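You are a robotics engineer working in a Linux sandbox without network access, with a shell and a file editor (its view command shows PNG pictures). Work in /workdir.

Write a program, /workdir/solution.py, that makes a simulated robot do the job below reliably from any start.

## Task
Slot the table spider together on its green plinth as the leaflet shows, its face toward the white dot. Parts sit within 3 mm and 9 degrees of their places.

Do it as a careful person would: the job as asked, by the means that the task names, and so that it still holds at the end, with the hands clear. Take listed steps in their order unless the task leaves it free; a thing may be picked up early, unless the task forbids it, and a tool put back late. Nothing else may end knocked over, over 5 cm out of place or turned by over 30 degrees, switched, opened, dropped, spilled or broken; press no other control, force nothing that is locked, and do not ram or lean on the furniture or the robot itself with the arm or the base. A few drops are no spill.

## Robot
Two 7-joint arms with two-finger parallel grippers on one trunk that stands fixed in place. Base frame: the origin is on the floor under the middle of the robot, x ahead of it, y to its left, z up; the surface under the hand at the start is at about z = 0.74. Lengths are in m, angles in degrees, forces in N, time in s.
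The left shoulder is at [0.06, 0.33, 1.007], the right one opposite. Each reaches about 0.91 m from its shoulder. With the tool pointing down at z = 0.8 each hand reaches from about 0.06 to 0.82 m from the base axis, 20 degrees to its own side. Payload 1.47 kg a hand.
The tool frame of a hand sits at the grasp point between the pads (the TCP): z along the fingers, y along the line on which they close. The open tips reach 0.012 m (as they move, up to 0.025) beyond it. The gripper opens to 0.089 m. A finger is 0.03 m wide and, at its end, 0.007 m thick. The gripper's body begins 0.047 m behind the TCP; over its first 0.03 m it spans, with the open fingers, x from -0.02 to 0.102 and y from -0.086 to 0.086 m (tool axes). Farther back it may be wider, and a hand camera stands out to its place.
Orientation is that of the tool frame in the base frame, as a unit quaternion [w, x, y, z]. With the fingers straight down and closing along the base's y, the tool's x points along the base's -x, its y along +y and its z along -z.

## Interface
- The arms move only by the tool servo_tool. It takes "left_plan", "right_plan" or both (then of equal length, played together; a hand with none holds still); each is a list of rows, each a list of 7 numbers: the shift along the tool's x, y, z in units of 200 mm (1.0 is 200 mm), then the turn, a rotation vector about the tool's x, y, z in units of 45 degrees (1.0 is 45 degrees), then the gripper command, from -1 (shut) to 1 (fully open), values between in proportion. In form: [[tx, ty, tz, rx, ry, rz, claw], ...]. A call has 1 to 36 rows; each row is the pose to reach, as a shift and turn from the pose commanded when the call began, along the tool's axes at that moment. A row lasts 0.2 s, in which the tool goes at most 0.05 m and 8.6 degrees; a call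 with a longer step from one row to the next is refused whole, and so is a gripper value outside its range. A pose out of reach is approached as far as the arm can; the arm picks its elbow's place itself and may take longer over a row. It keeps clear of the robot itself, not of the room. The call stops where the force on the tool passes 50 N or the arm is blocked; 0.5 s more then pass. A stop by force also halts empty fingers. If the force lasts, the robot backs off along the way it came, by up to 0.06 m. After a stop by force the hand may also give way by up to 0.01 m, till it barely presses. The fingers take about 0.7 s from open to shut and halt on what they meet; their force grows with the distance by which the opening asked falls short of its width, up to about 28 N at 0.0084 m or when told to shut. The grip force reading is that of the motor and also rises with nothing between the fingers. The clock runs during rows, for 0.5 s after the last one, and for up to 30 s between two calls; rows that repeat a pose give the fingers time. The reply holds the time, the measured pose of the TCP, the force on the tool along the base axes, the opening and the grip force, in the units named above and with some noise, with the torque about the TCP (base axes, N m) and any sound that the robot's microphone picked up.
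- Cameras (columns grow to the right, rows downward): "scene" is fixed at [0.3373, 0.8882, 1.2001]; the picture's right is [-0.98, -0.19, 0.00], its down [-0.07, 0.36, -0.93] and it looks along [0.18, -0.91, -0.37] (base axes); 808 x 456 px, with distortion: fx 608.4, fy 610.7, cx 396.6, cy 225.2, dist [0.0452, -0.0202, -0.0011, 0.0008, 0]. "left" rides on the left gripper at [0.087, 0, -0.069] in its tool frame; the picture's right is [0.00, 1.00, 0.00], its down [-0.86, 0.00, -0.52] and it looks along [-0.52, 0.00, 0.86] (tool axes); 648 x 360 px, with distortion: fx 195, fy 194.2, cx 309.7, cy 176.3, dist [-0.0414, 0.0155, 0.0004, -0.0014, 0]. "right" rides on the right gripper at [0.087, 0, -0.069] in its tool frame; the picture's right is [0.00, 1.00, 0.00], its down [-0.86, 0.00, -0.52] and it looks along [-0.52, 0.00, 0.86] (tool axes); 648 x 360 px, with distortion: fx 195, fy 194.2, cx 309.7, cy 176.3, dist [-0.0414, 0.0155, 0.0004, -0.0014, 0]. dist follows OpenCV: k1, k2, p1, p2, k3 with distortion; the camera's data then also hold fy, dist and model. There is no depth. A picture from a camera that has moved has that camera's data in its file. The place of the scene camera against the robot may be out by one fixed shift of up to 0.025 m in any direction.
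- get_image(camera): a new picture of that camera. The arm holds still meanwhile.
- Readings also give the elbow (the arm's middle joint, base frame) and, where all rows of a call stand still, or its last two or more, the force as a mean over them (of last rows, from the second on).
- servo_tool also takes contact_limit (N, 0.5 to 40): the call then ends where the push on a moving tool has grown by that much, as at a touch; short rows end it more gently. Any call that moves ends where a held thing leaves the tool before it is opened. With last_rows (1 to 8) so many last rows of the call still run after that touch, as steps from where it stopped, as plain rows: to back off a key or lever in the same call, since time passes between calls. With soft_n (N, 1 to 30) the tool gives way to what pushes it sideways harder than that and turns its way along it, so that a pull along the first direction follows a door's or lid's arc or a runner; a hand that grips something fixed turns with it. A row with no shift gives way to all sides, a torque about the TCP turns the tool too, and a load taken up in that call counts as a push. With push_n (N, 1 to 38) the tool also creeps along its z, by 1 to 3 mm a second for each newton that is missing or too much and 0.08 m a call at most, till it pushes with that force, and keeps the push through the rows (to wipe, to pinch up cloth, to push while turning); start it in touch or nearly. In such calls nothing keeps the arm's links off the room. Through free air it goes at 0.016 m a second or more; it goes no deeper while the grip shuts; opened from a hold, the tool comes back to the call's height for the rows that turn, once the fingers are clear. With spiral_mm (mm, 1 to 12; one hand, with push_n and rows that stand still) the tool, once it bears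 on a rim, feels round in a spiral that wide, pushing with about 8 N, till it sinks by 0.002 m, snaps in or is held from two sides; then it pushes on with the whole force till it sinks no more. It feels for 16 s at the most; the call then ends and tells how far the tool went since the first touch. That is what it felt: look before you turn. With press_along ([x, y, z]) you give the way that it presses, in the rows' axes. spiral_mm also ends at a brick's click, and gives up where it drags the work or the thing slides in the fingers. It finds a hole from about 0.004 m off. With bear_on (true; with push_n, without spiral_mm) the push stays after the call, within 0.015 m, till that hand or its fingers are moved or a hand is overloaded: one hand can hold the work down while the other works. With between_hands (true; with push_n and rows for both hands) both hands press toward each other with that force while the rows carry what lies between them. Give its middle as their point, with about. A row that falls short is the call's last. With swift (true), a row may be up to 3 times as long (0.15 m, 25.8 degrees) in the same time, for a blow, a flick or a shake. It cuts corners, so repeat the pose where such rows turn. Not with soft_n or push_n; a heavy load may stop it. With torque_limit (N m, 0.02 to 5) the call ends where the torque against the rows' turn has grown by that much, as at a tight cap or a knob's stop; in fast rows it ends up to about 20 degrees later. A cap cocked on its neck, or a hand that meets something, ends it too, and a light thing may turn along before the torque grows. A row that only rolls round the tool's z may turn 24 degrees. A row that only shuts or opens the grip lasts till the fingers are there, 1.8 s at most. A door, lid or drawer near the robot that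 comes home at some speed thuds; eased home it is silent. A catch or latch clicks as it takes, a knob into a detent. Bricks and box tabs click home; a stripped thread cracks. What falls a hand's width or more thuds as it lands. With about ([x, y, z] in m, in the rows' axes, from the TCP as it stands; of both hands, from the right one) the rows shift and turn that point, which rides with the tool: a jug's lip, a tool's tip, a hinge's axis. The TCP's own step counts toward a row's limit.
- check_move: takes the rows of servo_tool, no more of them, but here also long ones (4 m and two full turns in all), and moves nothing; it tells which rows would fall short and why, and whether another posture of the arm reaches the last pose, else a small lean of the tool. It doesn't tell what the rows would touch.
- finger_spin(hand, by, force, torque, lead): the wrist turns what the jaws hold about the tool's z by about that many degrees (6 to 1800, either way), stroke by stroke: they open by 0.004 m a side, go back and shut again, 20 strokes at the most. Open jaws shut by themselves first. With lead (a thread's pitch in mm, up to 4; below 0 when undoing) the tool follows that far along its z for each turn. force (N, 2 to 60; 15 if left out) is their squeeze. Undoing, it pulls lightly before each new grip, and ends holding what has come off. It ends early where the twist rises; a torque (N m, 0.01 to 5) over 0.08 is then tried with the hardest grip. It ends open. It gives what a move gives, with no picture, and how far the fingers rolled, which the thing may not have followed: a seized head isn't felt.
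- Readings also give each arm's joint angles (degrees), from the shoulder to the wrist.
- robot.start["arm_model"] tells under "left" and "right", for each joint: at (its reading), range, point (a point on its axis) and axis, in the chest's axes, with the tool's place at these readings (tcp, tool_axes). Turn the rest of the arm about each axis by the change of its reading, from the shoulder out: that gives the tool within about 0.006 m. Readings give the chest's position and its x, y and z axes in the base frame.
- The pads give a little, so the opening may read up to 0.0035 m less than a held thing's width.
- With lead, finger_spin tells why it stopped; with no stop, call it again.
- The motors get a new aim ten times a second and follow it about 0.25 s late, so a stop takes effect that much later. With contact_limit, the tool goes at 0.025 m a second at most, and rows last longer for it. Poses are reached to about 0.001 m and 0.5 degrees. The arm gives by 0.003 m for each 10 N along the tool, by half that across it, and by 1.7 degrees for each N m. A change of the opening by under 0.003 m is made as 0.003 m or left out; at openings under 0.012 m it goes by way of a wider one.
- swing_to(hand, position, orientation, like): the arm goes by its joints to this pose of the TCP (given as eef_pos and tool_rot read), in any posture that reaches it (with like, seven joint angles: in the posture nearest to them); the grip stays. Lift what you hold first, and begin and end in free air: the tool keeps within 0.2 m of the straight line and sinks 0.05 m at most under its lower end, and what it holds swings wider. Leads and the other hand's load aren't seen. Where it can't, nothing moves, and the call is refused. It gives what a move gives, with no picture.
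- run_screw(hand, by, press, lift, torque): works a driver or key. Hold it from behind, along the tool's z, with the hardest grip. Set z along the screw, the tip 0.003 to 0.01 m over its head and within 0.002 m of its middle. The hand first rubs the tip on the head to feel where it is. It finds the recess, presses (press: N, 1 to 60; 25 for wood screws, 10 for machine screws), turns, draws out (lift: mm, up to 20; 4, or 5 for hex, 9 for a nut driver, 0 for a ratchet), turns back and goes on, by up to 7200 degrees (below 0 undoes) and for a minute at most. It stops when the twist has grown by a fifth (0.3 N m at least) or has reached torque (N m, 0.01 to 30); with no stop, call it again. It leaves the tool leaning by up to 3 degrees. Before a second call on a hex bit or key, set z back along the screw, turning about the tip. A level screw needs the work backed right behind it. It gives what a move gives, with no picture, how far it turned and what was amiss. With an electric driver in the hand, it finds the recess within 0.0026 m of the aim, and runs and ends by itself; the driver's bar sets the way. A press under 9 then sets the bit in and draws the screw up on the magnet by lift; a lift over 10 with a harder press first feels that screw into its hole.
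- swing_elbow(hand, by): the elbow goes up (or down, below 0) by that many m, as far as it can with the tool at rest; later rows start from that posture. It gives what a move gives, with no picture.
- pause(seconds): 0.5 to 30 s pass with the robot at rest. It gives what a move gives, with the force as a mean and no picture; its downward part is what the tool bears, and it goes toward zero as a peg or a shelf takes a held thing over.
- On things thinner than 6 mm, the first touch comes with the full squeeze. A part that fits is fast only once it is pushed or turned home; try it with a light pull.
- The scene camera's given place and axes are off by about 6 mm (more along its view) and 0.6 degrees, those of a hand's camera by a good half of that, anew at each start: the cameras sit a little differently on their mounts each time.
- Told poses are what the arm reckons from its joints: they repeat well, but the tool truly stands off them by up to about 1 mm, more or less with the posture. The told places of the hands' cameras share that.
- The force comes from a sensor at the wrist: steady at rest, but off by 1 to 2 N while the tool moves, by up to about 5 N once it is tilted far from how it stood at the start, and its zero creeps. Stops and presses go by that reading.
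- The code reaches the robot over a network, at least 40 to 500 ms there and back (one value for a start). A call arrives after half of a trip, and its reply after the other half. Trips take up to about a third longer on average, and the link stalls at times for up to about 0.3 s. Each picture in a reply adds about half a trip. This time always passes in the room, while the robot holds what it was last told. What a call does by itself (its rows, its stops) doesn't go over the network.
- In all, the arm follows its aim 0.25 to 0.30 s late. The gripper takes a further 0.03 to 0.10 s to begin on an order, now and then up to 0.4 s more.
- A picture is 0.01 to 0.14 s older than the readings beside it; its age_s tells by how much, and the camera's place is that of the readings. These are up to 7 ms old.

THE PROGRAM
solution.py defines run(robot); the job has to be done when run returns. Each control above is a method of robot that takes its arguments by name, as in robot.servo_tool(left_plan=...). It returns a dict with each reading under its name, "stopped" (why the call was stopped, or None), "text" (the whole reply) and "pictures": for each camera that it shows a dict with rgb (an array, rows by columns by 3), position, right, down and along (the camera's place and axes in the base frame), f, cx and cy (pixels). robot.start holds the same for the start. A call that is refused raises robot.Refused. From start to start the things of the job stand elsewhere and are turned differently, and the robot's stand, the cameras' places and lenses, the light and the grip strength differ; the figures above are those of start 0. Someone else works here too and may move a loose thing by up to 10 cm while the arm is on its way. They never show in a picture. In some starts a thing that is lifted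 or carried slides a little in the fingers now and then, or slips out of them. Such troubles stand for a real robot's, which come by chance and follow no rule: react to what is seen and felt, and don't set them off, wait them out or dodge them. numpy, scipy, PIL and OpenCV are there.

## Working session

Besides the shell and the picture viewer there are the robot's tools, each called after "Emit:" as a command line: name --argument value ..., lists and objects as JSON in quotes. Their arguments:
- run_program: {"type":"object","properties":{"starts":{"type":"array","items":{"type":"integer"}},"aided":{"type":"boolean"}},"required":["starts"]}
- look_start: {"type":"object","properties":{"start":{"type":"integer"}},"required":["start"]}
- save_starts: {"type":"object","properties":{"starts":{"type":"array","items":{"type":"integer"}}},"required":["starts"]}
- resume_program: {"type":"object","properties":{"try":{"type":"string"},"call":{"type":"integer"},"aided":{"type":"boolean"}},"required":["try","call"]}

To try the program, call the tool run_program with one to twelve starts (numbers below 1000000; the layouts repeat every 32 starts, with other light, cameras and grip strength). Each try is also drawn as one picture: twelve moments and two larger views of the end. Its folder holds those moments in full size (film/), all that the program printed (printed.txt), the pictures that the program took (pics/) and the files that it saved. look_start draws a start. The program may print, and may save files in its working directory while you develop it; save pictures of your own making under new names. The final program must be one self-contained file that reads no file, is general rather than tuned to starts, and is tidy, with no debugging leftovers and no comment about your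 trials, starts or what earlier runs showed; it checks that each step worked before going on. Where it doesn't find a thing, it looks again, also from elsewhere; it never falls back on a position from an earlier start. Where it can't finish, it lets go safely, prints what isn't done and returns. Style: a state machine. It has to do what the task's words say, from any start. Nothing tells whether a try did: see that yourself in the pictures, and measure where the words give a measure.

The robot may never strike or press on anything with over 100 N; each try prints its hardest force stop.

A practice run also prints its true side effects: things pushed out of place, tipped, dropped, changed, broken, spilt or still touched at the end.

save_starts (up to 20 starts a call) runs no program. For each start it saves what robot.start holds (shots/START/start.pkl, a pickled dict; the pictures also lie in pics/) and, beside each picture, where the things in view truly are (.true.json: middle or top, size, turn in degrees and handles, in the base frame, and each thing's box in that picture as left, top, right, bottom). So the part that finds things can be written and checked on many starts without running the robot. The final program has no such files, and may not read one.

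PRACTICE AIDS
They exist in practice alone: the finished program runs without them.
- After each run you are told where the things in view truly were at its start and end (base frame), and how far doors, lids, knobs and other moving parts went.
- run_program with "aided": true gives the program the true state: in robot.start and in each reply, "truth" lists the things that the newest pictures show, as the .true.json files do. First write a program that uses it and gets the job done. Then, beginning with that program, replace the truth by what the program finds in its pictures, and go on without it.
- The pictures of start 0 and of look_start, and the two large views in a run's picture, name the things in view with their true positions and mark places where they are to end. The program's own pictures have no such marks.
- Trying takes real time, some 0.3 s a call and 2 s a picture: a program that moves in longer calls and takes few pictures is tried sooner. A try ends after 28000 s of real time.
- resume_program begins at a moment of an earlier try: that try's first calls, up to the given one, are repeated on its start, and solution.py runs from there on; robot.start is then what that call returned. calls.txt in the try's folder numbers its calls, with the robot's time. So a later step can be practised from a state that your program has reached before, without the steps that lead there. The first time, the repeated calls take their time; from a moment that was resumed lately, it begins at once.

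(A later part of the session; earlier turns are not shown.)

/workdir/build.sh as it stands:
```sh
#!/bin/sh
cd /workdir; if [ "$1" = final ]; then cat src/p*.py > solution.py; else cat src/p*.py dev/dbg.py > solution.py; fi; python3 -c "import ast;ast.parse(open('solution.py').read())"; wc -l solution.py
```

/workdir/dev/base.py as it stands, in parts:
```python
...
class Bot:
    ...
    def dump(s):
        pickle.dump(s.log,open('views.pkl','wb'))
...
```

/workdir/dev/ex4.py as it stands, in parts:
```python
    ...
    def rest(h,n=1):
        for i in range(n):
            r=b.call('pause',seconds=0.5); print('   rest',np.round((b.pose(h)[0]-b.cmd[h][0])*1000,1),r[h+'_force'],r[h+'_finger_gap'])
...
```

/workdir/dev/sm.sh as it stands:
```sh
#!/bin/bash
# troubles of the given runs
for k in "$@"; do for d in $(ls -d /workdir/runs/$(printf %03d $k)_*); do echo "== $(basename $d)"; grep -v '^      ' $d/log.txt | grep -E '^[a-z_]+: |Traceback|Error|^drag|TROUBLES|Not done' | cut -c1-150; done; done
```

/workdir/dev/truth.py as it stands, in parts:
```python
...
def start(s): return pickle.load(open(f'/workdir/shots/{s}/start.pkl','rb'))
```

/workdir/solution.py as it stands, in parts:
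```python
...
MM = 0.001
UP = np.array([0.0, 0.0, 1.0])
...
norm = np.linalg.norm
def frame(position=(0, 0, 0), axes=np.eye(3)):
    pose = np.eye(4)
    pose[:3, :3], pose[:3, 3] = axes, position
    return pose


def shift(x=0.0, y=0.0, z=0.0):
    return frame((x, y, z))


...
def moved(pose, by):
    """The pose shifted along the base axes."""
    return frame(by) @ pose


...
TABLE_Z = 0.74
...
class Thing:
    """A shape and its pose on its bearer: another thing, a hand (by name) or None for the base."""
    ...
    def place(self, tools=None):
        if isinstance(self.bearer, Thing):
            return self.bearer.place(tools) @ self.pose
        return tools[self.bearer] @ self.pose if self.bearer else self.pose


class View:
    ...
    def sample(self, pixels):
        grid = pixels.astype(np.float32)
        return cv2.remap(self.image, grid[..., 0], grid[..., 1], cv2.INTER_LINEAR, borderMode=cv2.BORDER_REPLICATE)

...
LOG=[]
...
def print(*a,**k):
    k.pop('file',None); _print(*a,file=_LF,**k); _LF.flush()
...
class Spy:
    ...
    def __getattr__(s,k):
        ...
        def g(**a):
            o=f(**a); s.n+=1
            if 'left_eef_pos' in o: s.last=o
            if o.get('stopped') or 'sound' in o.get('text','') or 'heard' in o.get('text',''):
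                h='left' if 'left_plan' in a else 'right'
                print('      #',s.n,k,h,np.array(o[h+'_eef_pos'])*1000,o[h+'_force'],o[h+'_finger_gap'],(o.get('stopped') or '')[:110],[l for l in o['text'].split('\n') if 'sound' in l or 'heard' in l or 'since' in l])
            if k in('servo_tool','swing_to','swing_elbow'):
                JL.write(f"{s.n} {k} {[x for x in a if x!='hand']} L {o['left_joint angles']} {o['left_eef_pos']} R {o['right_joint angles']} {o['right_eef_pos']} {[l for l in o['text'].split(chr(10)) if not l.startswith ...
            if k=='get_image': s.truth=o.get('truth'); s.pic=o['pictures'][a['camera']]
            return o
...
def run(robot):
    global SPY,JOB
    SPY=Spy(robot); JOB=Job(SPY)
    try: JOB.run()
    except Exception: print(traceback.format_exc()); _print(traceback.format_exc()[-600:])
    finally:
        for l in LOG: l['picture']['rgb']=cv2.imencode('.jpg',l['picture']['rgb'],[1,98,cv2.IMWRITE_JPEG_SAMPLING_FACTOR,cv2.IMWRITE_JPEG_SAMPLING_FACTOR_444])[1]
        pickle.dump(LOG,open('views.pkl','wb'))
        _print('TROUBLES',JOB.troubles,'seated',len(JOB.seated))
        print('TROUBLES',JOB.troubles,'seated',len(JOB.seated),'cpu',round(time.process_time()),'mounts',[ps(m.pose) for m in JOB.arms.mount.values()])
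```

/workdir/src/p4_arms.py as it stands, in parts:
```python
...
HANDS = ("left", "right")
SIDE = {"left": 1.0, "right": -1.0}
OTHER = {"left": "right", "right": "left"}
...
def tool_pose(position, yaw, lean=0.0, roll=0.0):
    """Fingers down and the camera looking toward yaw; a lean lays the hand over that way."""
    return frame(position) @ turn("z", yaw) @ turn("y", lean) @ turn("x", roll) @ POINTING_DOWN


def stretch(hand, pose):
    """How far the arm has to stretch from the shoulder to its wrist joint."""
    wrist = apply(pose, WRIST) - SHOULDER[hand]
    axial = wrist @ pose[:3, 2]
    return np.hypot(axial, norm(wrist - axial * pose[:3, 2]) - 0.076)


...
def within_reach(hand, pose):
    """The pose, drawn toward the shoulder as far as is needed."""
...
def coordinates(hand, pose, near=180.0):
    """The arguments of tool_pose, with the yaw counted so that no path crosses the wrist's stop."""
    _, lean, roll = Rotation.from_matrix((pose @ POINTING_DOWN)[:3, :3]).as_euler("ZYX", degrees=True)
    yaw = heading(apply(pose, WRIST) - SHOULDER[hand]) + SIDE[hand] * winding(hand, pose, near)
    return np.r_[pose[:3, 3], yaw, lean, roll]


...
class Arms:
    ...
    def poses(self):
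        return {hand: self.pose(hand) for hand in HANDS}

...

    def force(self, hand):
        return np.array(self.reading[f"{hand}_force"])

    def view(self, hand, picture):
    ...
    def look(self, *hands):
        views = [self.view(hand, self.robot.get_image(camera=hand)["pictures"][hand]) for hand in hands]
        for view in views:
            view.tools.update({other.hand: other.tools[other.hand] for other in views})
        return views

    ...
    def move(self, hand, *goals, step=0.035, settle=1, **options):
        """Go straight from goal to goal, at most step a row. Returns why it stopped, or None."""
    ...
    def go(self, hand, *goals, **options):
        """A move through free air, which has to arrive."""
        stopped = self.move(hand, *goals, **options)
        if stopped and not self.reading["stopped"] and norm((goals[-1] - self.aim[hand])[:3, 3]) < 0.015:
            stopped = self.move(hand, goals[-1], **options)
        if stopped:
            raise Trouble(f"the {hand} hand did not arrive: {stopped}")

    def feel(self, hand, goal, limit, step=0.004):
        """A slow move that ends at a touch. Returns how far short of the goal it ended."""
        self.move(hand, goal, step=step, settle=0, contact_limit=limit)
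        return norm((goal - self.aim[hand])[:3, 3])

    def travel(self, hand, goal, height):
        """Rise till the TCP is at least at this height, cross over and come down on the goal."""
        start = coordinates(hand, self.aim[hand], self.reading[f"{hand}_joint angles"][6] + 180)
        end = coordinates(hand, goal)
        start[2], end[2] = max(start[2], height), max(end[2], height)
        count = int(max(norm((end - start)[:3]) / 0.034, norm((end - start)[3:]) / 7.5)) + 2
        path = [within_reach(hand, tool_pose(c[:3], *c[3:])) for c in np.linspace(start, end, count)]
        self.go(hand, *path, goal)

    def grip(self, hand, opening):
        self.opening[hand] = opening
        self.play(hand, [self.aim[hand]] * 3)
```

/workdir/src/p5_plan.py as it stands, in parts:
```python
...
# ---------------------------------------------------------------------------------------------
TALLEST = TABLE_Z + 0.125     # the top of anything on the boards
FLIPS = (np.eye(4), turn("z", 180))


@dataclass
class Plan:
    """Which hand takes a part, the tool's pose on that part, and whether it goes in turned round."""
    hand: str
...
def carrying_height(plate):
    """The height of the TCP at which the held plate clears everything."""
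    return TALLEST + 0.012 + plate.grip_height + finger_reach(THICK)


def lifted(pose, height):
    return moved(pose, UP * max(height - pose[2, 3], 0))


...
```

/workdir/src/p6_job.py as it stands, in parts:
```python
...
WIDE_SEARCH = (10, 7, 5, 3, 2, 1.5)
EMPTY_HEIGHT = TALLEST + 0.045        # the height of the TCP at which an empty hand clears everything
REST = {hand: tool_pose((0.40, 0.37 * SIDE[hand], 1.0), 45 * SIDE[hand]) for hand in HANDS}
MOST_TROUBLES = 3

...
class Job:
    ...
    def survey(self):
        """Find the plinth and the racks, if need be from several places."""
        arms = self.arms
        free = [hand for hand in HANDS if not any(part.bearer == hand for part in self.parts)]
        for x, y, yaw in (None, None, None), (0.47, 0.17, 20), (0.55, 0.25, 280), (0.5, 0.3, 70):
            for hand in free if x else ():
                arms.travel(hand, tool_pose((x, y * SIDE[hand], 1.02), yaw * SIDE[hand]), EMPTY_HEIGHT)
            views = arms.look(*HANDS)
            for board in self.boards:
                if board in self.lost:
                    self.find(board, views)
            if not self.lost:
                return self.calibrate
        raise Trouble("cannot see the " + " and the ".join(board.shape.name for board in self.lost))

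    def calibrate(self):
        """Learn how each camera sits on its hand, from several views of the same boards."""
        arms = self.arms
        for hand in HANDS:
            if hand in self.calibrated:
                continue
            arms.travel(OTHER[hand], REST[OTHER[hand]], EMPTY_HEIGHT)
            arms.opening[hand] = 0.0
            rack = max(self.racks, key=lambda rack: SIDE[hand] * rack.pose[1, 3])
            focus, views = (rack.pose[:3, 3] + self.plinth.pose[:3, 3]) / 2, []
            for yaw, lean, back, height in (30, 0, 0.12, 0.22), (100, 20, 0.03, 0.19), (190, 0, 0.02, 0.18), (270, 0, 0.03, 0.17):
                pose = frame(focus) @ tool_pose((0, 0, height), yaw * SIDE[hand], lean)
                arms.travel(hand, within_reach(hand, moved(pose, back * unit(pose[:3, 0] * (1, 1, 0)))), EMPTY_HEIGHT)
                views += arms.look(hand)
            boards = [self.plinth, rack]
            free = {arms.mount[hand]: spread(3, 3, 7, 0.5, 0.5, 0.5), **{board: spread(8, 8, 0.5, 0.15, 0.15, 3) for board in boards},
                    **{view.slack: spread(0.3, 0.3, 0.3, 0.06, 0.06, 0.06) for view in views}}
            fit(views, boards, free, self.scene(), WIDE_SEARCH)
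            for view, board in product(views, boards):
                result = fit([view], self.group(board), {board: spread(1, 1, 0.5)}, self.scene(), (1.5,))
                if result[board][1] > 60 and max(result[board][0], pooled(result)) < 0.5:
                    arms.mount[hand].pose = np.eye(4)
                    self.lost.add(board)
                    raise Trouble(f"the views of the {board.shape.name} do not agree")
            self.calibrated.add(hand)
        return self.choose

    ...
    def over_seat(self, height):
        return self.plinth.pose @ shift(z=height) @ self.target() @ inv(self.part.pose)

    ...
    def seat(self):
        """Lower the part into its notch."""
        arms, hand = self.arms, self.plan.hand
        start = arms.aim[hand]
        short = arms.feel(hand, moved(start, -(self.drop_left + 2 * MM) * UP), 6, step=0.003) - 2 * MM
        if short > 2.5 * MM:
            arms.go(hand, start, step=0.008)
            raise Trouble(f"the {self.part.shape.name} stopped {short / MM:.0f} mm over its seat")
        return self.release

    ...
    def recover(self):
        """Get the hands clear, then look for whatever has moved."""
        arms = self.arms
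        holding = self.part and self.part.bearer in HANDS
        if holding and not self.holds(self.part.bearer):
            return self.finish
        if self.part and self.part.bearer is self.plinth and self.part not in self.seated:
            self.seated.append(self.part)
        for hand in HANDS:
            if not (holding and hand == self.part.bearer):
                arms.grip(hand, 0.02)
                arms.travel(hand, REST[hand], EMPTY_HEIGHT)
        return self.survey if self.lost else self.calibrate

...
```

```bash
cd /workdir; bash dev/sm.sh 16; tail -14 runs/016_start4/joints.txt | cut -c1-420; echo; tail -12 runs/016_start10/joints.txt | cut -c1-420; tail -30 runs/016_start9/log.txt | cut -c1-250
```

```text
== 016_start10
drag n=21 t=45.2 spine ['disc rack', array([-0.01,  0.  ,  0.  ])] 
drag n=33 t=62.5 spine ['disc rack', array([-0.01,  0.  ,  0.  ])] 
pick: something is in the way of the fingers at the small disc
carry: the left hand did not arrive: it fell short
carry: the left hand did not arrive: it fell short
carry: the left hand did not arrive: it fell short
TROUBLES 4 seated 7 cpu 19 mounts ['[0.2 -2.5 -2.8 | 0.2 -0.0 -0.2]', '[2.3 -4.3 3.1 | 0.2 -0.2 -0.3]']
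== 016_start4
drag n=45 t=84.4 small disc ['plinth', array([-0.12,  0.  ,  0.  ])] 
choose: the left hand did not arrive: it fell short
recover: the left hand did not arrive: it fell short
recover: the left hand did not arrive: it fell short
recover: the left hand did not arrive: it fell short
TROUBLES 4 seated 1 cpu 6 mounts ['[1.5 2.7 -2.2 | -0.1 0.0 -0.3]', '[3.0 1.6 -3.9 | -0.6 0.0 0.5]']
== 016_start9
drag n=46 t=104.8 small disc ['plinth', array([-0.12,  0.  ,  0.  ])] 
seat: the medium disc stopped 3 mm over its seat
carry: the right hand did not arrive: stopped in row 1 (right hand): the held thing left the tool; the commanded pose is now the measured one
Not done: small disc, short leg pair, long leg pair, long leg pair, short leg pair, face
TROUBLES 2 seated 5 cpu 15 mounts ['[-3.2 -1.7 4.7 | -0.1 -0.4 -0.3]', '[-0.6 2.6 3.8 | 0.0 -0.0 0.3]']
39 servo_tool ['right_plan', 'contact_limit'] L [63.1, 42.0, -67.4, 94.0, 40.5, 72.1, 17.8] [0.6192, 0.2042, 0.9146] R [23.7, 56.6, 14.6, 58.2, -19.8, 58.4, -142.9] [0.6899, 0.0369, 0.8274] ["right joints allow a turn about the tool's z of: [340.0, -40.0]", "stopped in row 5 (right hand): the force on the tool changed by as much as was asked; the commanded pose now lies on the row's line, as far along as the tool got
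40 servo_tool ['right_plan', 'push_n', 'spiral_mm', 'press_along'] L [63.1, 42.0, -67.4, 94.0, 40.5, 72.1, 17.8] [0.6192, 0.2042, 0.9146] R [23.1, 55.6, 14.6, 61.4, -20.3, 55.7, -142.1] [0.688, 0.0338, 0.8194] ["right joints allow a turn about the tool's z of: [340.0, -40.0]", 'the right tool went since the first touch: [-0.0022, -0.0031, -0.0081]', 'stopped in row 3 (right hand): it sank and bears again, or is held 
41 servo_tool ['right_plan'] L [63.1, 42.0, -67.4, 94.0, 40.5, 72.1, 17.8] [0.6192, 0.2042, 0.9146] R [23.1, 55.6, 14.6, 61.5, -20.3, 55.7, -142.1] [0.688, 0.0338, 0.8194] ["right joints allow a turn about the tool's z of: [340.0, -40.0]"]
42 servo_tool ['right_plan'] L [63.1, 42.0, -67.4, 94.0, 40.4, 72.1, 17.8] [0.6192, 0.2042, 0.9146] R [23.2, 52.0, 15.7, 57.2, -19.3, 63.5, -143.5] [0.6873, 0.0343, 0.884] ["right joints allow a turn about the tool's z of: [340.0, -40.0]"]
45 servo_tool ['left_plan'] L [68.3, -54.6, -53.5, 132.9, -40.7, 87.9, -102.6] [0.3996, 0.3693, 1.0003] R [23.2, 52.0, 15.7, 57.2, -19.3, 63.5, -143.5] [0.6874, 0.0343, 0.884] ["left joints allow a turn about the tool's z of: [110.0, -320.0]"]
46 servo_tool ['right_plan'] L [68.4, -54.5, -53.5, 132.8, -40.7, 87.8, -102.5] [0.4, 0.369, 1.0004] R [-6.0, -26.1, -0.6, 136.6, -0.2, 69.4, -141.6] [0.4005, -0.37, 0.9994] ["right joints allow a turn about the tool's z of: [360.0, -40.0]"]
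47 servo_tool ['left_plan'] L [175.3, -63.3, -110.2, 57.9, -57.1, 88.7, -129.3] [0.662, 0.035, 0.9096] R [-6.0, -26.1, -0.6, 136.6, -0.2, 69.4, -141.6] [0.4005, -0.3696, 0.9996] ["left joints allow a turn about the tool's z of: [50.0, -300.0]"]
49 servo_tool ['left_plan'] L [175.5, -77.8, -89.9, 53.1, -80.1, 97.4, -127.6] [0.6774, 0.0356, 0.8797] R [-6.0, -26.1, -0.6, 136.6, -0.2, 69.4, -141.6] [0.4005, -0.3695, 0.9995] ['left hand out of reach, approached as far as the arm can: row 3 (row 3: joint 1 at its end (1 is at the shoulder); short by 0.017 m and 0.0 degrees)', "left joints allow a turn about the tool's z of: [40.0, -300.0]"]
50 servo_tool ['left_plan'] L [175.4, -77.7, -89.9, 53.2, -80.0, 97.2, -127.5] [0.6777, 0.0356, 0.8798] R [-6.0, -26.1, -0.6, 136.6, -0.2, 69.4, -141.6] [0.4005, -0.3696, 0.9995] ["left joints allow a turn about the tool's z of: [40.0, -300.0]"]
51 servo_tool ['left_plan'] L [175.6, -77.1, -89.7, 52.7, -79.7, 97.8, -127.7] [0.6772, 0.037, 0.8871] R [-6.0, -26.1, -0.6, 136.6, -0.2, 69.4, -141.6] [0.4005, -0.3696, 0.9995] ['left hand out of reach, approached as far as the arm can: row 1 (row 1: joint 1 at its end (1 is at the shoulder); short by 0.023 m and 0.0 degrees)', "left joints allow a turn about the tool's z of: [40.0, -300.0]"]
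52 servo_tool ['left_plan'] L [175.6, -77.1, -89.7, 52.7, -79.7, 97.8, -127.7] [0.6771, 0.0365, 0.8873] R [-6.0, -26.1, -0.6, 136.6, -0.2, 69.4, -141.6] [0.4005, -0.3696, 0.9995] ["left joints allow a turn about the tool's z of: [40.0, -300.0]"]
53 servo_tool ['left_plan'] L [175.7, -76.5, -89.5, 52.3, -79.4, 98.4, -127.9] [0.6767, 0.0371, 0.8947] R [-6.0, -26.1, -0.6, 136.6, -0.2, 69.4, -141.6] [0.4005, -0.3696, 0.9995] ['left hand out of reach, approached as far as the arm can: row 1 (row 1: joint 1 at its end (1 is at the shoulder); short by 0.016 m and 0.0 degrees)', "left joints allow a turn about the tool's z of: [40.0, -300.0]"]
54 servo_tool ['left_plan'] L [175.8, -76.5, -89.5, 52.3, -79.4, 98.4, -127.9] [0.6766, 0.0369, 0.8946] R [-6.0, -26.1, -0.6, 136.6, -0.2, 69.4, -141.6] [0.4005, -0.3696, 0.9995] ["left joints allow a turn about the tool's z of: [40.0, -300.0]"]
55 servo_tool ['left_plan'] L [175.8, -75.9, -89.3, 52.0, -79.1, 98.9, -127.6] [0.6766, 0.0381, 0.9016] R [-6.0, -26.1, -0.6, 136.6, -0.2, 69.4, -141.6] [0.4005, -0.3696, 0.9995] ['left hand out of reach, approached as far as the arm can: row 1 (row 1: joint 1 at its end (1 is at the shoulder); short by 0.008 m and 0.0 degrees)', "left joints allow a turn about the tool's z of: [40.0, -300.0]"]

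237 servo_tool ['left_plan'] L [146.2, -55.9, -127.2, 75.1, -44.7, 70.2, 107.1] [0.7082, 0.3412, 0.8335] R [30.9, -31.2, -31.3, 136.1, -16.4, 72.1, -126.5] [0.3995, -0.37, 0.9988] ["left joints allow a turn about the tool's z of: [290.0, -80.0]"]
238 servo_tool ['left_plan', 'contact_limit'] L [146.0, -54.5, -126.1, 74.0, -43.7, 72.6, 106.7] [0.7078, 0.3411, 0.8559] R [30.9, -31.2, -31.3, 136.1, -16.4, 72.1, -126.5] [0.3995, -0.37, 0.9988] ["left joints allow a turn about the tool's z of: [290.0, -80.0]"]
239 servo_tool ['left_plan'] L [175.2, -67.7, -91.9, 52.0, -71.1, 101.6, 61.1] [0.6588, 0.0418, 0.9665] R [30.9, -31.2, -31.3, 136.1, -16.4, 72.1, -126.5] [0.3996, -0.3699, 0.9988] ['left hand out of reach, approached as far as the arm can: row 15 (row 15: joint 1 at its end (1 is at the shoulder); short by 0.013 m and 3.0 degrees)', "left joints allow a turn about the tool's z of: [230.0, -110.0]"]
240 servo_tool ['left_plan'] L [175.3, -67.7, -91.9, 52.1, -71.0, 101.5, 60.8] [0.658, 0.0406, 0.9667] R [30.9, -31.2, -31.3, 136.1, -16.4, 72.1, -126.5] [0.3995, -0.37, 0.9988] ['left hand out of reach, approached as far as the arm can: row 1 (row 1: joint 1 at its end (1 is at the shoulder); short by 0.012 m and 3.0 degrees)', "left joints allow a turn about the tool's z of: [230.0, -110.0]"]
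241 servo_tool ['right_plan'] L [175.2, -67.7, -91.9, 52.1, -71.0, 101.5, 60.9] [0.6581, 0.0409, 0.9666] R [30.9, -31.2, -31.3, 136.1, -16.4, 72.1, -126.5] [0.3995, -0.37, 0.9988] ["right joints allow a turn about the tool's z of: [360.0, -110.0]"]
242 servo_tool ['right_plan'] L [175.2, -67.7, -91.9, 52.1, -71.0, 101.5, 60.9] [0.6581, 0.0409, 0.9666] R [30.9, -31.2, -31.3, 136.1, -16.4, 72.1, -126.5] [0.3995, -0.37, 0.9988] ["right joints allow a turn about the tool's z of: [360.0, -110.0]"]
243 servo_tool ['left_plan'] L [175.3, -67.7, -91.9, 52.2, -71.0, 101.5, 61.0] [0.6575, 0.0394, 0.9664] R [30.9, -31.2, -31.3, 136.1, -16.4, 72.1, -126.5] [0.3995, -0.37, 0.9988] ['left hand out of reach, approached as far as the arm can: row 1 (row 1: joint 1 at its end (1 is at the shoulder); short by 0.011 m and 2.0 degrees)', "left joints allow a turn about the tool's z of: [230.0, -110.0]"]
244 servo_tool ['left_plan'] L [175.6, -67.7, -92.0, 51.8, -71.1, 101.6, 60.4] [0.6579, 0.0387, 0.9664] R [30.9, -31.2, -31.3, 136.1, -16.4, 72.1, -126.5] [0.3995, -0.37, 0.9988] ['left hand out of reach, approached as far as the arm can: row 1 (row 1: joint 1 at its end (1 is at the shoulder); short by 0.01 m and 2.0 degrees)', "left joints allow a turn about the tool's z of: [230.0, -110.0]"]
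245 servo_tool ['right_plan'] L [175.6, -67.7, -92.0, 51.8, -71.1, 101.6, 60.4] [0.6578, 0.0387, 0.9664] R [30.9, -31.2, -31.3, 136.1, -16.4, 72.1, -126.5] [0.3995, -0.37, 0.9988] ["right joints allow a turn about the tool's z of: [360.0, -110.0]"]
246 servo_tool ['right_plan'] L [175.6, -67.7, -92.0, 51.8, -71.1, 101.6, 60.4] [0.6578, 0.0386, 0.9664] R [30.9, -31.2, -31.3, 136.1, -16.4, 72.1, -126.5] [0.3995, -0.37, 0.9988] ["right joints allow a turn about the tool's z of: [360.0, -110.0]"]
247 servo_tool ['left_plan'] L [175.4, -67.7, -91.9, 52.3, -71.0, 101.5, 60.6] [0.6569, 0.0383, 0.9666] R [30.9, -31.2, -31.3, 136.1, -16.4, 72.1, -126.5] [0.3995, -0.37, 0.9988] ['left hand out of reach, approached as far as the arm can: row 2 (row 2: joint 1 at its end (1 is at the shoulder); short by 0.009 m and 2.0 degrees)', "left joints allow a turn about the tool's z of: [230.0, -110.0]"]
248 servo_tool ['left_plan'] L [175.5, -67.7, -91.9, 52.2, -71.0, 101.5, 60.2] [0.6562, 0.0371, 0.9659] R [30.9, -31.2, -31.3, 136.1, -16.4, 72.1, -126.5] [0.3995, -0.37, 0.9988] ['left hand out of reach, approached as far as the arm can: row 1 (row 1: joint 1 at its end (1 is at the shoulder); short by 0.009 m and 2.0 degrees)', "left joints allow a turn about the tool's z of: [230.0, -110.0]"]
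calibrate n=161 t=308.9 medium disc  
choose n=161 t=308.9   
carry n=161 t=308.9 medium disc  
      fit#163 track r 0.92 plint:0.99/289 plinth[0.2 -0.4 -0.4 | -0.0 -0.1 0.0]
align n=165 t=318.7 medium disc  
      fit#167 track r 0.93 plint:1.00/285 plinth[-0.1 0.0 0.2 | -0.0 -0.0 -0.0]
      fit#167 measure l 0.92  cam[0.4 -0.6 -0.6 | 0.1 0.0 0.3]
      fit#167 measure r+l 0.92 plint:1.00/488 mediu:0.86/165 plinth[-0.0 0.0 -0.0 | 0.0 0.0 0.0] cam[0.1 -0.1 -0.0 | -0.0 -0.0 -0.0] medium disc[-0.2 0.0 0.0 | 0.0 -0.1 0.1]
      fit#170 track r 0.90 plint:0.99/251 mediu:0.65/161 plinth[-0.2 0.4 0.2 | 0.0 0.0 0.0]
      fit#170 measure l 0.92  cam[-0.2 -0.6 -0.5 | 0.0 0.0 0.3]
      fit#170 measure r+l 0.91 plint:0.99/442 mediu:0.89/188 plinth[0.0 0.0 -0.0 | -0.0 0.0 0.0] cam[-0.2 0.1 0.1 | 0.0 0.0 -0.0] medium disc[0.1 -0.0 0.2 | -0.0 0.0 -0.1]
seat n=170 t=322.7 medium disc  
      # 171 servo_tool right [642.7 -73.7 852.7] [-0.1, -0.1, 0.7] 0.0038 stopped in row 12 (right hand): the force on the tool changed by as much as was asked; the commanded pose now  []
release n=171 t=327.9 medium disc  
verify n=173 t=332.2 medium disc  
      fit#175 track r 0.92 plint:1.00/282 mediu:0.70/163 plinth[0.4 -0.4 -0.1 | -0.0 0.1 -0.1]
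      fit#175 verify l 0.89  cam[0.2 -0.9 -0.2 | 0.0 0.1 0.3]
      fit#175 verify r+l 0.90 plint:1.00/474 mediu:0.84/192 plinth[-0.0 0.0 0.0 | 0.0 -0.1 -0.0] cam[0.2 -0.0 0.1 | 0.0 -0.0 0.1] medium disc[0.1 0.3 0.1 | 0.1 0.6 -0.0]
choose n=176 t=339.9   
pick n=176 t=339.9 small disc  right cost 0.0
      fit#179 track r 0.92 disc :0.96/150 disc rack[-0.0 0.2 0.8 | 0.1 0.1 -0.0]
      fit#181 track r 0.98 disc :1.00/122 disc rack[0.0 -0.6 0.0 | -0.1 -0.1 -0.1]
      fit#183 track r 0.88 disc :1.00/100 disc rack[-0.4 -0.1 0.1 | -0.0 -0.1 0.0]
carry n=185 t=354.2 small disc  
      # 186 servo_tool right [ 646.4 -275.6  840.4] [0.1, -0.1, -0.2] 0.0 stopped in row 1 (right hand): the held thing left the tool; the commanded pose is now the measured one []
carry: the right hand did not arrive: stopped in row 1 (right hand): the held thing left the tool; the commanded pose is now the measured one
recover n=186 t=355.3 small disc  
finish n=186 t=355.3 small disc  
Not done: small disc, short leg pair, long leg pair, long leg pair, short leg pair, face
TROUBLES 2 seated 5 cpu 15 mounts ['[-3.2 -1.7 4.7 | -0.1 -0.4 -0.3]', '[-0.6 2.6 3.8 | 0.0 -0.0 0.3]']
```

```bash
cd /workdir; grep -B7 -A2 'something is in the way' runs/016_start10/log.txt | cut -c1-230; grep -B12 'stopped 3 mm' runs/016_start9/log.txt | cut -c1-250; grep -E '^(15[5-9]|160) ' runs/016_start9/joints.txt | cut -c1-330; grep -h 'contact_limit' runs/016_start10/joints.txt | grep stopped | cut -c1-40,100-200 | head
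```

```text
      fit#70 track r 0.98 plint:1.00/310 plinth[1.1 -0.8 -0.1 | 0.0 0.1 -0.8]
      fit#70 verify l 0.97  cam[1.7 -0.1 -0.2 | 0.0 -0.2 0.5]
      fit#70 verify r+l 0.97 plint:1.00/596 spine:0.95/946 plinth[-0.1 0.2 0.1 | -0.0 -0.1 0.2] cam[0.4 0.4 -0.0 | 0.1 -0.0 -0.1] spine[0.4 -0.3 -0.0 | -0.1 0.2 -0.3]
choose n=71 t=126.7   
pick n=71 t=126.7 small disc  right cost 4.5
      fit#74 track r 0.88 disc :0.99/171 disc rack[-0.0 -0.1 0.1 | 0.2 -0.1 0.1]
      fit#76 track r 0.89 disc :0.89/117 small:0.00/0 disc rack[0.3 0.5 0.0 | 0.0 -0.0 -0.0]
pick: something is in the way of the fingers at the small disc
recover n=77 t=137.9 small disc  
calibrate n=81 t=144.9 small disc  
      fit#148 measure r+l 0.90 plint:1.00/438 mediu:0.85/179 plinth[-0.0 0.0 -0.0 | -0.0 0.0 0.0] cam[-0.2 -0.0 0.1 | 0.0 0.0 0.0] medium disc[0.2 0.1 0.1 | 0.2 0.1 0.0]
      fit#151 track r 0.90 plint:0.99/255 mediu:0.65/161 plinth[-0.2 -0.1 -0.0 | 0.0 -0.0 -0.0]
      fit#151 measure l 0.92  cam[0.1 -0.4 0.1 | 0.1 0.1 0.3]
      fit#151 measure r+l 0.91 plint:0.99/441 mediu:0.90/181 plinth[0.0 0.0 -0.0 | -0.0 0.0 0.0] cam[-0.2 0.0 0.1 | 0.0 0.0 -0.0] medium disc[0.0 0.0 0.2 | 0.1 0.0 0.0]
      fit#154 track r 0.91 plint:1.00/257 mediu:0.67/161 plinth[0.0 0.3 -0.0 | -0.0 -0.0 0.0]
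      fit#154 measure l 0.91  cam[-0.1 -0.6 0.0 | 0.1 0.1 0.3]
      fit#154 measure r+l 0.91 plint:1.00/443 mediu:0.88/186 plinth[0.0 0.0 -0.0 | -0.0 0.0 0.0] cam[-0.2 0.0 0.2 | 0.0 0.0 -0.0] medium disc[0.0 0.1 0.1 | 0.0 0.0 -0.0]
      fit#157 track r 0.91 plint:0.99/256 mediu:0.67/161 plinth[-0.1 -0.0 0.2 | 0.1 0.0 0.0]
      fit#157 measure l 0.91  cam[-0.2 -0.5 0.1 | 0.0 0.1 0.3]
      fit#157 measure r+l 0.91 plint:0.99/440 mediu:0.86/188 plinth[0.0 0.0 -0.0 | 0.0 0.0 0.0] cam[-0.3 0.1 0.1 | 0.0 0.1 -0.0] medium disc[0.1 0.0 0.1 | 0.1 0.0 0.0]
seat n=157 t=293.9 medium disc  
      # 158 servo_tool right [643.  -73.  852.9] [0.0, -0.2, 0.7] 0.0038 stopped in row 12 (right hand): the force on the tool changed by as much as was asked; the commanded pose now  []
seat: the medium disc stopped 3 mm over its seat
155 servo_tool ['right_plan'] L [23.9, 31.3, -5.8, 78.7, 3.1, 70.3, 57.9] [0.6444, 0.1205, 0.9404] R [64.9, 65.6, -78.1, 73.1, 63.0, 87.3, 79.8] [0.6431, -0.073, 0.885] ["right joints allow a turn about the tool's z of: [90.0, -270.0]"]
158 servo_tool ['right_plan', 'contact_limit'] L [23.9, 31.3, -5.8, 78.6, 3.1, 70.3, 57.9] [0.6445, 0.1205, 0.9404] R [65.3, 67.3, -75.8, 75.3, 64.0, 83.7, 79.1] [0.643, -0.073, 0.8529] ["right joints allow a turn about the tool's z of: [90.0, -270.0]", "stopped in row 12 (right hand): the force on the tool changed by as much as
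159 servo_tool ['right_plan'] L [23.9, 31.3, -5.8, 78.6, 3.1, 70.3, 57.9] [0.6445, 0.1204, 0.9404] R [64.7, 64.8, -76.8, 73.1, 61.5, 86.8, 80.3] [0.6415, -0.073, 0.8837] ["right joints allow a turn about the tool's z of: [90.0, -270.0]"]
160 servo_tool ['left_plan'] L [23.9, 31.3, -5.8, 78.6, 3.1, 70.3, 57.9] [0.6445, 0.1205, 0.9404] R [64.7, 64.8, -76.8, 73.0, 61.5, 86.8, 80.3] [0.6417, -0.0731, 0.8838] ["left joints allow a turn about the tool's z of: [250.0, -130.0]"]
64 servo_tool ['right_plan', 'contact_li.4355, 0.132, 0.9154] R [45.7, 60.7, -30.1, 52.4, 27.5, 72.4, 101.5] [0.6554, 0.0374, 0.8277] ["right
```

```bash
cd /workdir; grep -E '^(7[2-7]) ' runs/016_start10/joints.txt | cut -c1-500; echo; grep -E '^(14[0-9]|15[0-5]) ' runs/016_start9/joints.txt | sed 's/ L .* R / R /' | cut -c1-330;  grep -E '^(16[2-9]|17[01]) ' runs/016_start9/joints.txt | sed 's/ L .* R / R /' | cut -c1-130
```

```text
72 servo_tool ['left_plan'] L [78.2, -66.6, -54.8, 131.7, -49.2, 97.3, -94.9] [0.4001, 0.3705, 0.9998] R [43.2, 59.9, -28.8, 43.3, 24.5, 81.1, 105.0] [0.6562, 0.0397, 0.8844] ["left joints allow a turn about the tool's z of: [110.0, -310.0]"]
73 servo_tool ['right_plan'] L [78.1, -66.5, -54.8, 131.7, -49.2, 97.3, -94.9] [0.4002, 0.3703, 0.9998] R [17.1, 7.8, -21.8, 118.0, 22.3, 58.7, -107.4] [0.5432, -0.3074, 0.9122] ["right joints allow a turn about the tool's z of: [300.0, -70.0]"]
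75 servo_tool ['right_plan'] L [78.1, -66.5, -54.8, 131.7, -49.2, 97.3, -94.9] [0.4002, 0.3704, 0.9998] R [17.0, 21.7, -21.3, 115.5, 31.4, 49.7, -115.5] [0.5732, -0.3079, 0.8246] ["right joints allow a turn about the tool's z of: [310.0, -60.0]"]
77 servo_tool ['right_plan', 'contact_limit'] L [78.1, -66.5, -54.8, 131.7, -49.1, 97.3, -94.9] [0.4002, 0.3704, 0.9998] R [15.5, 25.2, -19.5, 115.8, 34.4, 46.9, -118.3] [0.5729, -0.3077, 0.7952] ["right joints allow a turn about the tool's z of: [310.0, -60.0]"]

140 servo_tool ['right_plan'] R [63.2, 62.0, -80.5, 68.0, 60.4, 92.3, 81.5] [0.6447, -0.0742, 0.9423] ["right joints allow a turn about the tool's z of: [90.0, -270.0]"]
142 servo_tool ['right_plan'] R [63.4, 62.3, -80.1, 68.8, 60.6, 91.4, 81.2] [0.6451, -0.0749, 0.9354] ["right joints allow a turn about the tool's z of: [90.0, -270.0]"]
143 servo_tool ['left_plan'] R [63.4, 62.3, -80.1, 68.8, 60.5, 91.4, 81.3] [0.645, -0.075, 0.9355] ["left joints allow a turn about the tool's z of: [250.0, -130.0]"]
146 servo_tool ['right_plan'] R [65.7, 65.7, -78.6, 74.1, 63.3, 86.5, 79.4] [0.6434, -0.0736, 0.8849] ["right joints allow a turn about the tool's z of: [90.0, -270.0]"]
149 servo_tool ['right_plan'] R [64.9, 65.7, -78.2, 73.1, 63.1, 87.3, 79.8] [0.6431, -0.0728, 0.8848] ["right joints allow a turn about the tool's z of: [90.0, -270.0]"]
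152 servo_tool ['right_plan'] R [65.4, 65.7, -78.4, 73.6, 62.8, 86.9, 79.2] [0.6424, -0.074, 0.8851] ["right joints allow a turn about the tool's z of: [90.0, -270.0]"]
155 servo_tool ['right_plan'] R [64.9, 65.6, -78.1, 73.1, 63.0, 87.3, 79.8] [0.6431, -0.073, 0.885] ["right joints allow a turn about the tool's z of: [90.0, -270.0]"]
162 servo_tool ['right_plan'] R [61.8, 61.8, -79.2, 66.0, 59.5, 93.4, 82.4] [0.6443, -0.0735, 0.9416] ["right joints allow a turn 
164 servo_tool ['right_plan'] R [62.8, 62.2, -79.2, 67.6, 59.4, 92.0, 82.1] [0.6433, -0.0736, 0.934] ["right joints allow a turn a
165 servo_tool ['left_plan'] R [62.8, 62.2, -79.1, 67.6, 59.4, 92.0, 82.1] [0.6436, -0.0736, 0.9339] ["left joints allow a turn ab
168 servo_tool ['right_plan'] R [64.8, 64.3, -76.4, 73.6, 61.3, 85.9, 80.1] [0.6425, -0.0736, 0.8842] ["right joints allow a turn 
171 servo_tool ['right_plan', 'contact_limit'] R [65.3, 66.9, -75.4, 75.5, 63.6, 83.4, 79.1] [0.6427, -0.0737, 0.8527] ["right joi
```

```bash
cd /workdir; python3 - <<'E'
p='src/p4_arms.py'; s=open(p).read()
s=s.replace('''def stretch(hand, pose):''','''TALLEST = TABLE_Z + 0.125             # the top of anything on the boards
EMPTY_HEIGHT = TALLEST + 0.045        # the height of the TCP at which an empty hand clears everything
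REST = {hand: tool_pose((0.40, 0.37 * SIDE[hand], 1.0), 45 * SIDE[hand]) for hand in HANDS}
REST_JOINTS = [-6, -26, 0, 137, 0, 69, -142]


def stretch(hand, pose):''')
s=s.replace('''    def force(self, hand):
        return np.array(self.reading[f"{hand}_force"])
''','''    def joints(self, hand):
        return self.reading[f"{hand}_joint angles"]
''')
s=s.replace('''        self.move(hand, goal, step=step, settle=0, contact_limit=limit)
        return norm((goal - self.aim[hand])[:3, 3])

    def travel(self, hand, goal, height):''','''        stopped = self.move(hand, goal, step=step, settle=0, contact_limit=limit)
        return norm((goal - self.aim[hand])[:3, 3]) if stopped else 0.0

    def travel(self, hand, goal, height=EMPTY_HEIGHT):''')
s=s.replace('self.reading[f"{hand}_joint angles"][6] + 180','self.joints(hand)[6] + 180')
s=s.replace('''    def grip(self, hand, opening):''','''    def rest(self, hand):
        """Go out of the way, and set the elbow back on top, far from the shoulder's stops."""
        if abs(self.joints(hand)[0]) > 165:
            self.reading = self.robot.swing_elbow(hand=hand, by=-0.08)
        if np.abs(self.aim[hand] - REST[hand]).max() > 0.02:
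            self.travel(hand, REST[hand])
        if abs(self.joints(hand)[2]) > 10:
            quaternion = np.roll(Rotation.from_matrix(REST[hand][:3, :3]).as_quat(), 1)
            self.reading = self.robot.swing_to(hand=hand, position=REST[hand][:3, 3].tolist(),
                                               orientation=quaternion.tolist(), like=REST_JOINTS)
            self.aim[hand] = self.pose(hand)

    def take_turn(self, hand):
        """Clear the way for this hand, and undo a twisted posture of its arm."""
        self.rest(OTHER[hand])
        if abs(self.joints(hand)[2]) > 40:
            self.rest(hand)

    def grip(self, hand, opening):''')
open(p,'w').write(s)
p='src/p5_plan.py'; s=open(p).read()
s=s.replace("TALLEST = TABLE_Z + 0.125     # the top of anything on the boards\n","")
open(p,'w').write(s)
p='src/p6_job.py'; s=open(p).read()
s=s.replace("EMPTY_HEIGHT = TALLEST + 0.045        # the height of the TCP at which an empty hand clears everything\n","")
s=s.replace("REST = {hand: tool_pose((0.40, 0.37 * SIDE[hand], 1.0), 45 * SIDE[hand]) for hand in HANDS}\n","")
s=s.replace("            arms.travel(OTHER[hand], REST[OTHER[hand]], EMPTY_HEIGHT)\n            arms.opening[hand] = 0.0","            arms.take_turn(hand)\n            arms.opening[hand] = 0.0")
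s=s.replace("        arms.travel(OTHER[hand], REST[OTHER[hand]], EMPTY_HEIGHT)\n        arms.opening[hand] = 0.04","        arms.take_turn(hand)\n        arms.opening[hand] = 0.04")
s=s.replace("arms.travel(OTHER[hand], REST[OTHER[hand]], EMPTY_HEIGHT)","arms.rest(OTHER[hand])")
s=s.replace("arms.travel(hand, REST[hand], EMPTY_HEIGHT)","arms.rest(hand)")
s=s.replace(", EMPTY_HEIGHT)\n",")\n")
s=s.replace("if short > 2.5 * MM:","if short > 4 * MM:")
open(p,'w').write(s)
E
cat > dev/drops.py <<'E'

# ---- data collection: drop some parts on purpose and photograph them
import random,json
def run(robot):
    global SPY,JOB
    SPY=Spy(robot); JOB=J=Job(SPY); arms=J.arms
    rng=random.Random(int(robot.start['left_eef_pos'][0]*1e4)); DATA=[]
    which=set(rng.sample(range(0,6),2)+rng.sample(range(6,10),2)+[10])-({0} if rng.random()<0.5 else set())
    carry=Job.carry
    def dropping(self):
        k=len(self.seated)
        if k not in which: return carry(self)
        hand,part=self.plan.hand,self.part
        height=carrying_height(part.shape); a=arms.aim[hand]
        u=rng.random()
        if u<0.6: arms.go(hand,moved(a,UP*(height-a[2,3])*u/0.6))
        else:
            goal=within_reach(hand,lifted(self.over_seat(0),height)); f=(u-0.6)/0.4
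            c=(1-f)*coordinates(hand,lifted(a,height))+f*coordinates(hand,goal)
            arms.travel(hand,within_reach(hand,tool_pose(c[:3],*c[3:])),height)
        spot=part.place(arms.poses())[:3,3].copy(); print('DROP',k,part.shape.name,round(u,2),spot)
        arms.grip(hand,0.012); part.bearer=None; self.lost.add(part); spot[2]=TABLE_Z
        arms.opening[hand]=0; ns=[]
        for yaw in (20,90,160,230,290):
            pose=frame(spot)@tool_pose((0,0,0.17),yaw*SIDE[hand]); pose=moved(pose,0.05*pose[:3,0])
            arms.travel(hand,within_reach(hand,pose)); arms.look(hand); ns.append(SPY.n)
        DATA.append(dict(index=(self.boards+self.parts).index(part),ns=ns,spot=spot.tolist(),lost=[(self.boards+self.parts).index(t) for t in self.lost]))
        json.dump(DATA,open('drops.json','w'))
        if k==0: return None
        self.seated.append(Thing(part.shape,shift(z=-0.2),None)); arms.rest(hand)
        return self.choose
    Job.carry=dropping
    Job.plinth_pull_=Job.plinth_pull
    try: J.run()
    except Exception: print(traceback.format_exc()); _print(traceback.format_exc()[-600:])
    finally:
        for l in LOG: l['picture']['rgb']=cv2.imencode('.jpg',l['picture']['rgb'],[1,98,cv2.IMWRITE_JPEG_SAMPLING_FACTOR,cv2.IMWRITE_JPEG_SAMPLING_FACTOR_444])[1]
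        pickle.dump(LOG,open('views.pkl','wb')); _print('TROUBLES',J.troubles,'seated',len(J.seated),which)
E
sed -i 's/if survey_never//' src/p6_job.py; ./build.sh; cat dev/drops.py >> solution.py; grep -n "EMPTY_HEIGHT" src/p6_job.py
```

```text
1224 solution.py
174:        arms.travel(hand, within_reach(hand, moved(lifted(part.place() @ grasp, EMPTY_HEIGHT), (-0.03, 0, 0))))
```

Emit:
run_program --starts '[4,10,1,13]' --aided true

```text
start 4: the program ran to its end; ended at 325 s after 180 calls; force stops 0; side effects: none; picture: runs/017_start4/film.png
truly, at the start (base frame, m): web plinth middle [0.694, 0.038, 0.747], turned -87.0 degrees; spider spine middle [0.731, -0.225, 0.78], turned -88.0 degrees; spider face middle [0.556, -0.235, 0.771], turned -88.0 degrees; short leg pair middle [0.509, 0.372, 0.786], turned -86.0 degrees; long leg pair middle [0.647, 0.341, 0.799], turned -86.0 degrees; long leg pair middle [0.726, 0.346, 0.799], turned -86.0 degrees; short leg pair middle [0.579, 0.297, 0.786], turned -86.0 degrees; small body disc middle [0.558, -0.315, 0.765], turned -88.0 degrees; medium body disc middle [0.553, -0.15, 0.773], turned -88.0 degrees; large body disc middle [0.635, -0.223, 0.78], turned -88.0 degrees; medium body disc middle [0.638, -0.318, 0.773], turned -88.0 degrees; small body disc middle [0.633, -0.138, 0.765], turned -88.0 degrees; disc rack middle [0.656, -0.227, 0.746], turned -88.0 degrees; leg rack middle [0.627, 0.34, 0.746], turned -86.0 degrees
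truly, at the end (base frame, m): web plinth middle [0.574, 0.036, 0.747], turned -87.0 degrees; spider spine middle [0.574, 0.036, 0.78], turned 3.0 degrees; spider face middle [0.555, -0.235, 0.771], turned -88.0 degrees; short leg pair middle [0.509, 0.372, 0.786], turned -86.0 degrees; long leg pair middle [0.647, 0.341, 0.799], turned -86.0 degrees; long leg pair middle [0.726, 0.346, 0.799], turned -86.0 degrees; short leg pair middle [0.57, 0.116, 0.788], turned -86.0 degrees; small body disc middle [0.664, 0.041, 0.811], turned -87.0 degrees; medium body disc middle [0.644, 0.04, 0.817], turned -87.0 degrees; large body disc middle [0.624, 0.039, 0.822], turned -87.0 degrees; medium body disc middle [0.58, -0.319, 0.755], turned -95.0 degrees; small body disc middle [0.6, -0.019, 0.773], turned -91.0 degrees; leg rack middle [0.627, 0.34, 0.746], turned -86.0 degrees; disc rack middle [0.655, -0.227, 0.746], turned -88.0 degrees; red flat plug middle [0.74, -0.424, 0.745], turned -180.0 degrees
TROUBLES 1 seated 6 {4, 5, 7, 9, 10}

start 10: the program ran to its end; ended at 510 s after 295 calls; force stops 0; side effects: tsp legs is still touched; picture: runs/017_start10/film.png
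truly, at the start (base frame, m): web plinth middle [0.652, 0.057, 0.747], turned 10.0 degrees; spider spine middle [0.76, -0.215, 0.78], turned -90.0 degrees; spider face middle [0.585, -0.22, 0.771], turned -90.0 degrees; short leg pair middle [0.576, 0.391, 0.786], turned -94.0 degrees; long leg pair middle [0.708, 0.341, 0.799], turned -94.0 degrees; long leg pair middle [0.788, 0.335, 0.799], turned -94.0 degrees; short leg pair middle [0.635, 0.306, 0.786], turned -94.0 degrees; small body disc middle [0.585, -0.3, 0.765], turned -90.0 degrees; medium body disc middle [0.585, -0.135, 0.773], turned -90.0 degrees; large body disc middle [0.665, -0.21, 0.78], turned -90.0 degrees; medium body disc middle [0.665, -0.305, 0.773], turned -90.0 degrees; small body disc middle [0.665, -0.125, 0.765], turned -90.0 degrees; leg rack middle [0.688, 0.342, 0.746], turned -94.0 degrees
truly, at the end (base frame, m): web plinth middle [0.652, 0.059, 0.747], turned 10.0 degrees; spider spine middle [0.651, 0.059, 0.78], turned 100.0 degrees; spider face middle [0.58, -0.22, 0.771], turned -90.0 degrees; short leg pair middle [0.553, 0.391, 0.786], turned -94.0 degrees; long leg pair middle [0.745, 0.058, 0.775], turned -151.0 degrees; long leg pair middle [0.66, 0.01, 0.838], turned -170.0 degrees; short leg pair middle [0.629, 0.248, 0.789], turned -103.0 degrees; small body disc middle [0.635, 0.147, 0.811], turned -170.0 degrees; medium body disc middle [0.565, -0.096, 0.755], turned 3.0 degrees; large body disc middle [0.641, 0.107, 0.822], turned -170.0 degrees; medium body disc middle [0.66, -0.305, 0.773], turned -90.0 degrees; small body disc middle [0.648, 0.068, 0.811], turned -170.0 degrees; disc rack middle [0.68, -0.215, 0.746], turned -90.0 degrees; spider leaflet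 middle [1.002, -0.055, 0.873], turned -98.0 degrees; leg rack middle [0.667, 0.343, 0.746], turned -94.0 degrees; red flat plug middle [0.79, -0.424, 0.745], turned -180.0 degrees
TROUBLES 4 seated 8 {2, 4, 6, 7, 10}

start 1: the program ran to its end; ended at 81 s after 35 calls; force stops 0; side effects: none; picture: runs/017_start1/film.png
truly, at the start (base frame, m): web plinth middle [0.642, 0.024, 0.747], turned -94.0 degrees; spider spine middle [0.664, -0.264, 0.78], turned -94.0 degrees; spider face middle [0.489, -0.257, 0.771], turned -94.0 degrees; short leg pair middle [0.468, 0.331, 0.786], turned -88.0 degrees; long leg pair middle [0.604, 0.296, 0.799], turned -88.0 degrees; long leg pair middle [0.684, 0.299, 0.799], turned -88.0 degrees; short leg pair middle [0.535, 0.253, 0.786], turned -88.0 degrees; small body disc middle [0.484, -0.337, 0.765], turned -94.0 degrees; medium body disc middle [0.495, -0.172, 0.773], turned -94.0 degrees; large body disc middle [0.57, -0.252, 0.78], turned -94.0 degrees; medium body disc middle [0.564, -0.347, 0.773], turned -94.0 degrees; small body disc middle [0.575, -0.168, 0.765], turned -94.0 degrees; leg rack middle [0.584, 0.295, 0.746], turned -88.0 degrees; purple baby t-shirt middle [0.893, 0.321, 0.776], its own corners (two of the hem, then the upper outer ends) [[0.857, 0.376, 0.746], [0.872, 0.337, 0.746], [0.843, 0.242, 0.749], [0.986, 0.357, 0.745]], the middle of its top edge [0.938, 0.241, 0.753], 25% lying open; garment tub middle [0.905, 0.328, 0.782], turned 180.0 degrees; disc rack middle [0.589, -0.259, 0.746], turned -94.0 degrees
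truly, at the end (base frame, m): web plinth middle [0.642, 0.024, 0.747], turned -94.0 degrees; spider spine middle [0.657, 0.03, 0.754], turned -14.0 degrees; spider face middle [0.489, -0.257, 0.771], turned -94.0 degrees; short leg pair middle [0.468, 0.331, 0.786], turned -88.0 degrees; long leg pair middle [0.604, 0.296, 0.799], turned -88.0 degrees; long leg pair middle [0.684, 0.299, 0.799], turned -88.0 degrees; short leg pair middle [0.535, 0.253, 0.786], turned -88.0 degrees; small body disc middle [0.484, -0.337, 0.765], turned -94.0 degrees; medium body disc middle [0.495, -0.172, 0.773], turned -94.0 degrees; large body disc middle [0.57, -0.252, 0.78], turned -94.0 degrees; medium body disc middle [0.563, -0.347, 0.773], turned -94.0 degrees; small body disc middle [0.575, -0.168, 0.765], turned -94.0 degrees; leg rack middle [0.584, 0.295, 0.746], turned -88.0 degrees; disc rack middle [0.589, -0.259, 0.746], turned -94.0 degrees; red flat plug middle [0.69, -0.474, 0.745], turned -180.0 degrees; red round plug middle [0.73, -0.474, 0.746], turned 180.0 degrees
TROUBLES 1 seated 0 {1, 5, 8, 9, 10}

start 13: the program ran to its end; ended at 485 s after 285 calls; force stops 0; side effects: none; picture: runs/017_start13/film.png
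truly, at the start (base frame, m): web plinth middle [0.677, -0.138, 0.747], turned -90.0 degrees; spider spine middle [0.704, -0.411, 0.78], turned -85.0 degrees; spider face middle [0.53, -0.432, 0.771], turned -85.0 degrees; short leg pair middle [0.518, 0.168, 0.786], turned -90.0 degrees; long leg pair middle [0.653, 0.128, 0.799], turned -90.0 degrees; long leg pair middle [0.733, 0.128, 0.799], turned -90.0 degrees; short leg pair middle [0.583, 0.088, 0.786], turned -90.0 degrees; small body disc middle [0.537, -0.511, 0.765], turned -85.0 degrees; medium body disc middle [0.522, -0.347, 0.773], turned -85.0 degrees; large body disc middle [0.609, -0.414, 0.78], turned -85.0 degrees; medium body disc middle [0.618, -0.509, 0.773], turned -85.0 degrees; small body disc middle [0.601, -0.33, 0.765], turned -85.0 degrees; leg rack middle [0.633, 0.128, 0.746], turned -90.0 degrees; disc rack middle [0.629, -0.417, 0.746], turned -85.0 degrees
truly, at the end (base frame, m): web plinth middle [0.572, -0.136, 0.747], turned -90.0 degrees; spider spine middle [0.573, -0.136, 0.78], turned 0.0 degrees; spider face middle [0.597, -0.416, 0.755], turned -38.0 degrees; short leg pair middle [0.52, 0.165, 0.791], turned -91.0 degrees; long leg pair middle [0.542, -0.136, 0.809], turned -90.0 degrees; long leg pair middle [0.692, 0.0, 0.755], turned -89.0 degrees; short leg pair middle [0.562, -0.136, 0.796], turned -90.0 degrees; small body disc middle [0.662, -0.136, 0.811], turned -90.0 degrees; medium body disc middle [0.642, -0.136, 0.817], turned -90.0 degrees; large body disc middle [0.622, -0.136, 0.822], turned -90.0 degrees; medium body disc middle [0.602, -0.136, 0.817], turned -90.0 degrees; small body disc middle [0.736, -0.154, 0.742], turned 122.0 degrees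; disc rack middle [0.628, -0.417, 0.746], turned -85.0 degrees; leg rack middle [0.633, 0.128, 0.746], turned -90.0 degrees
TROUBLES 0 seated 11 {8, 9, 10, 5}
```

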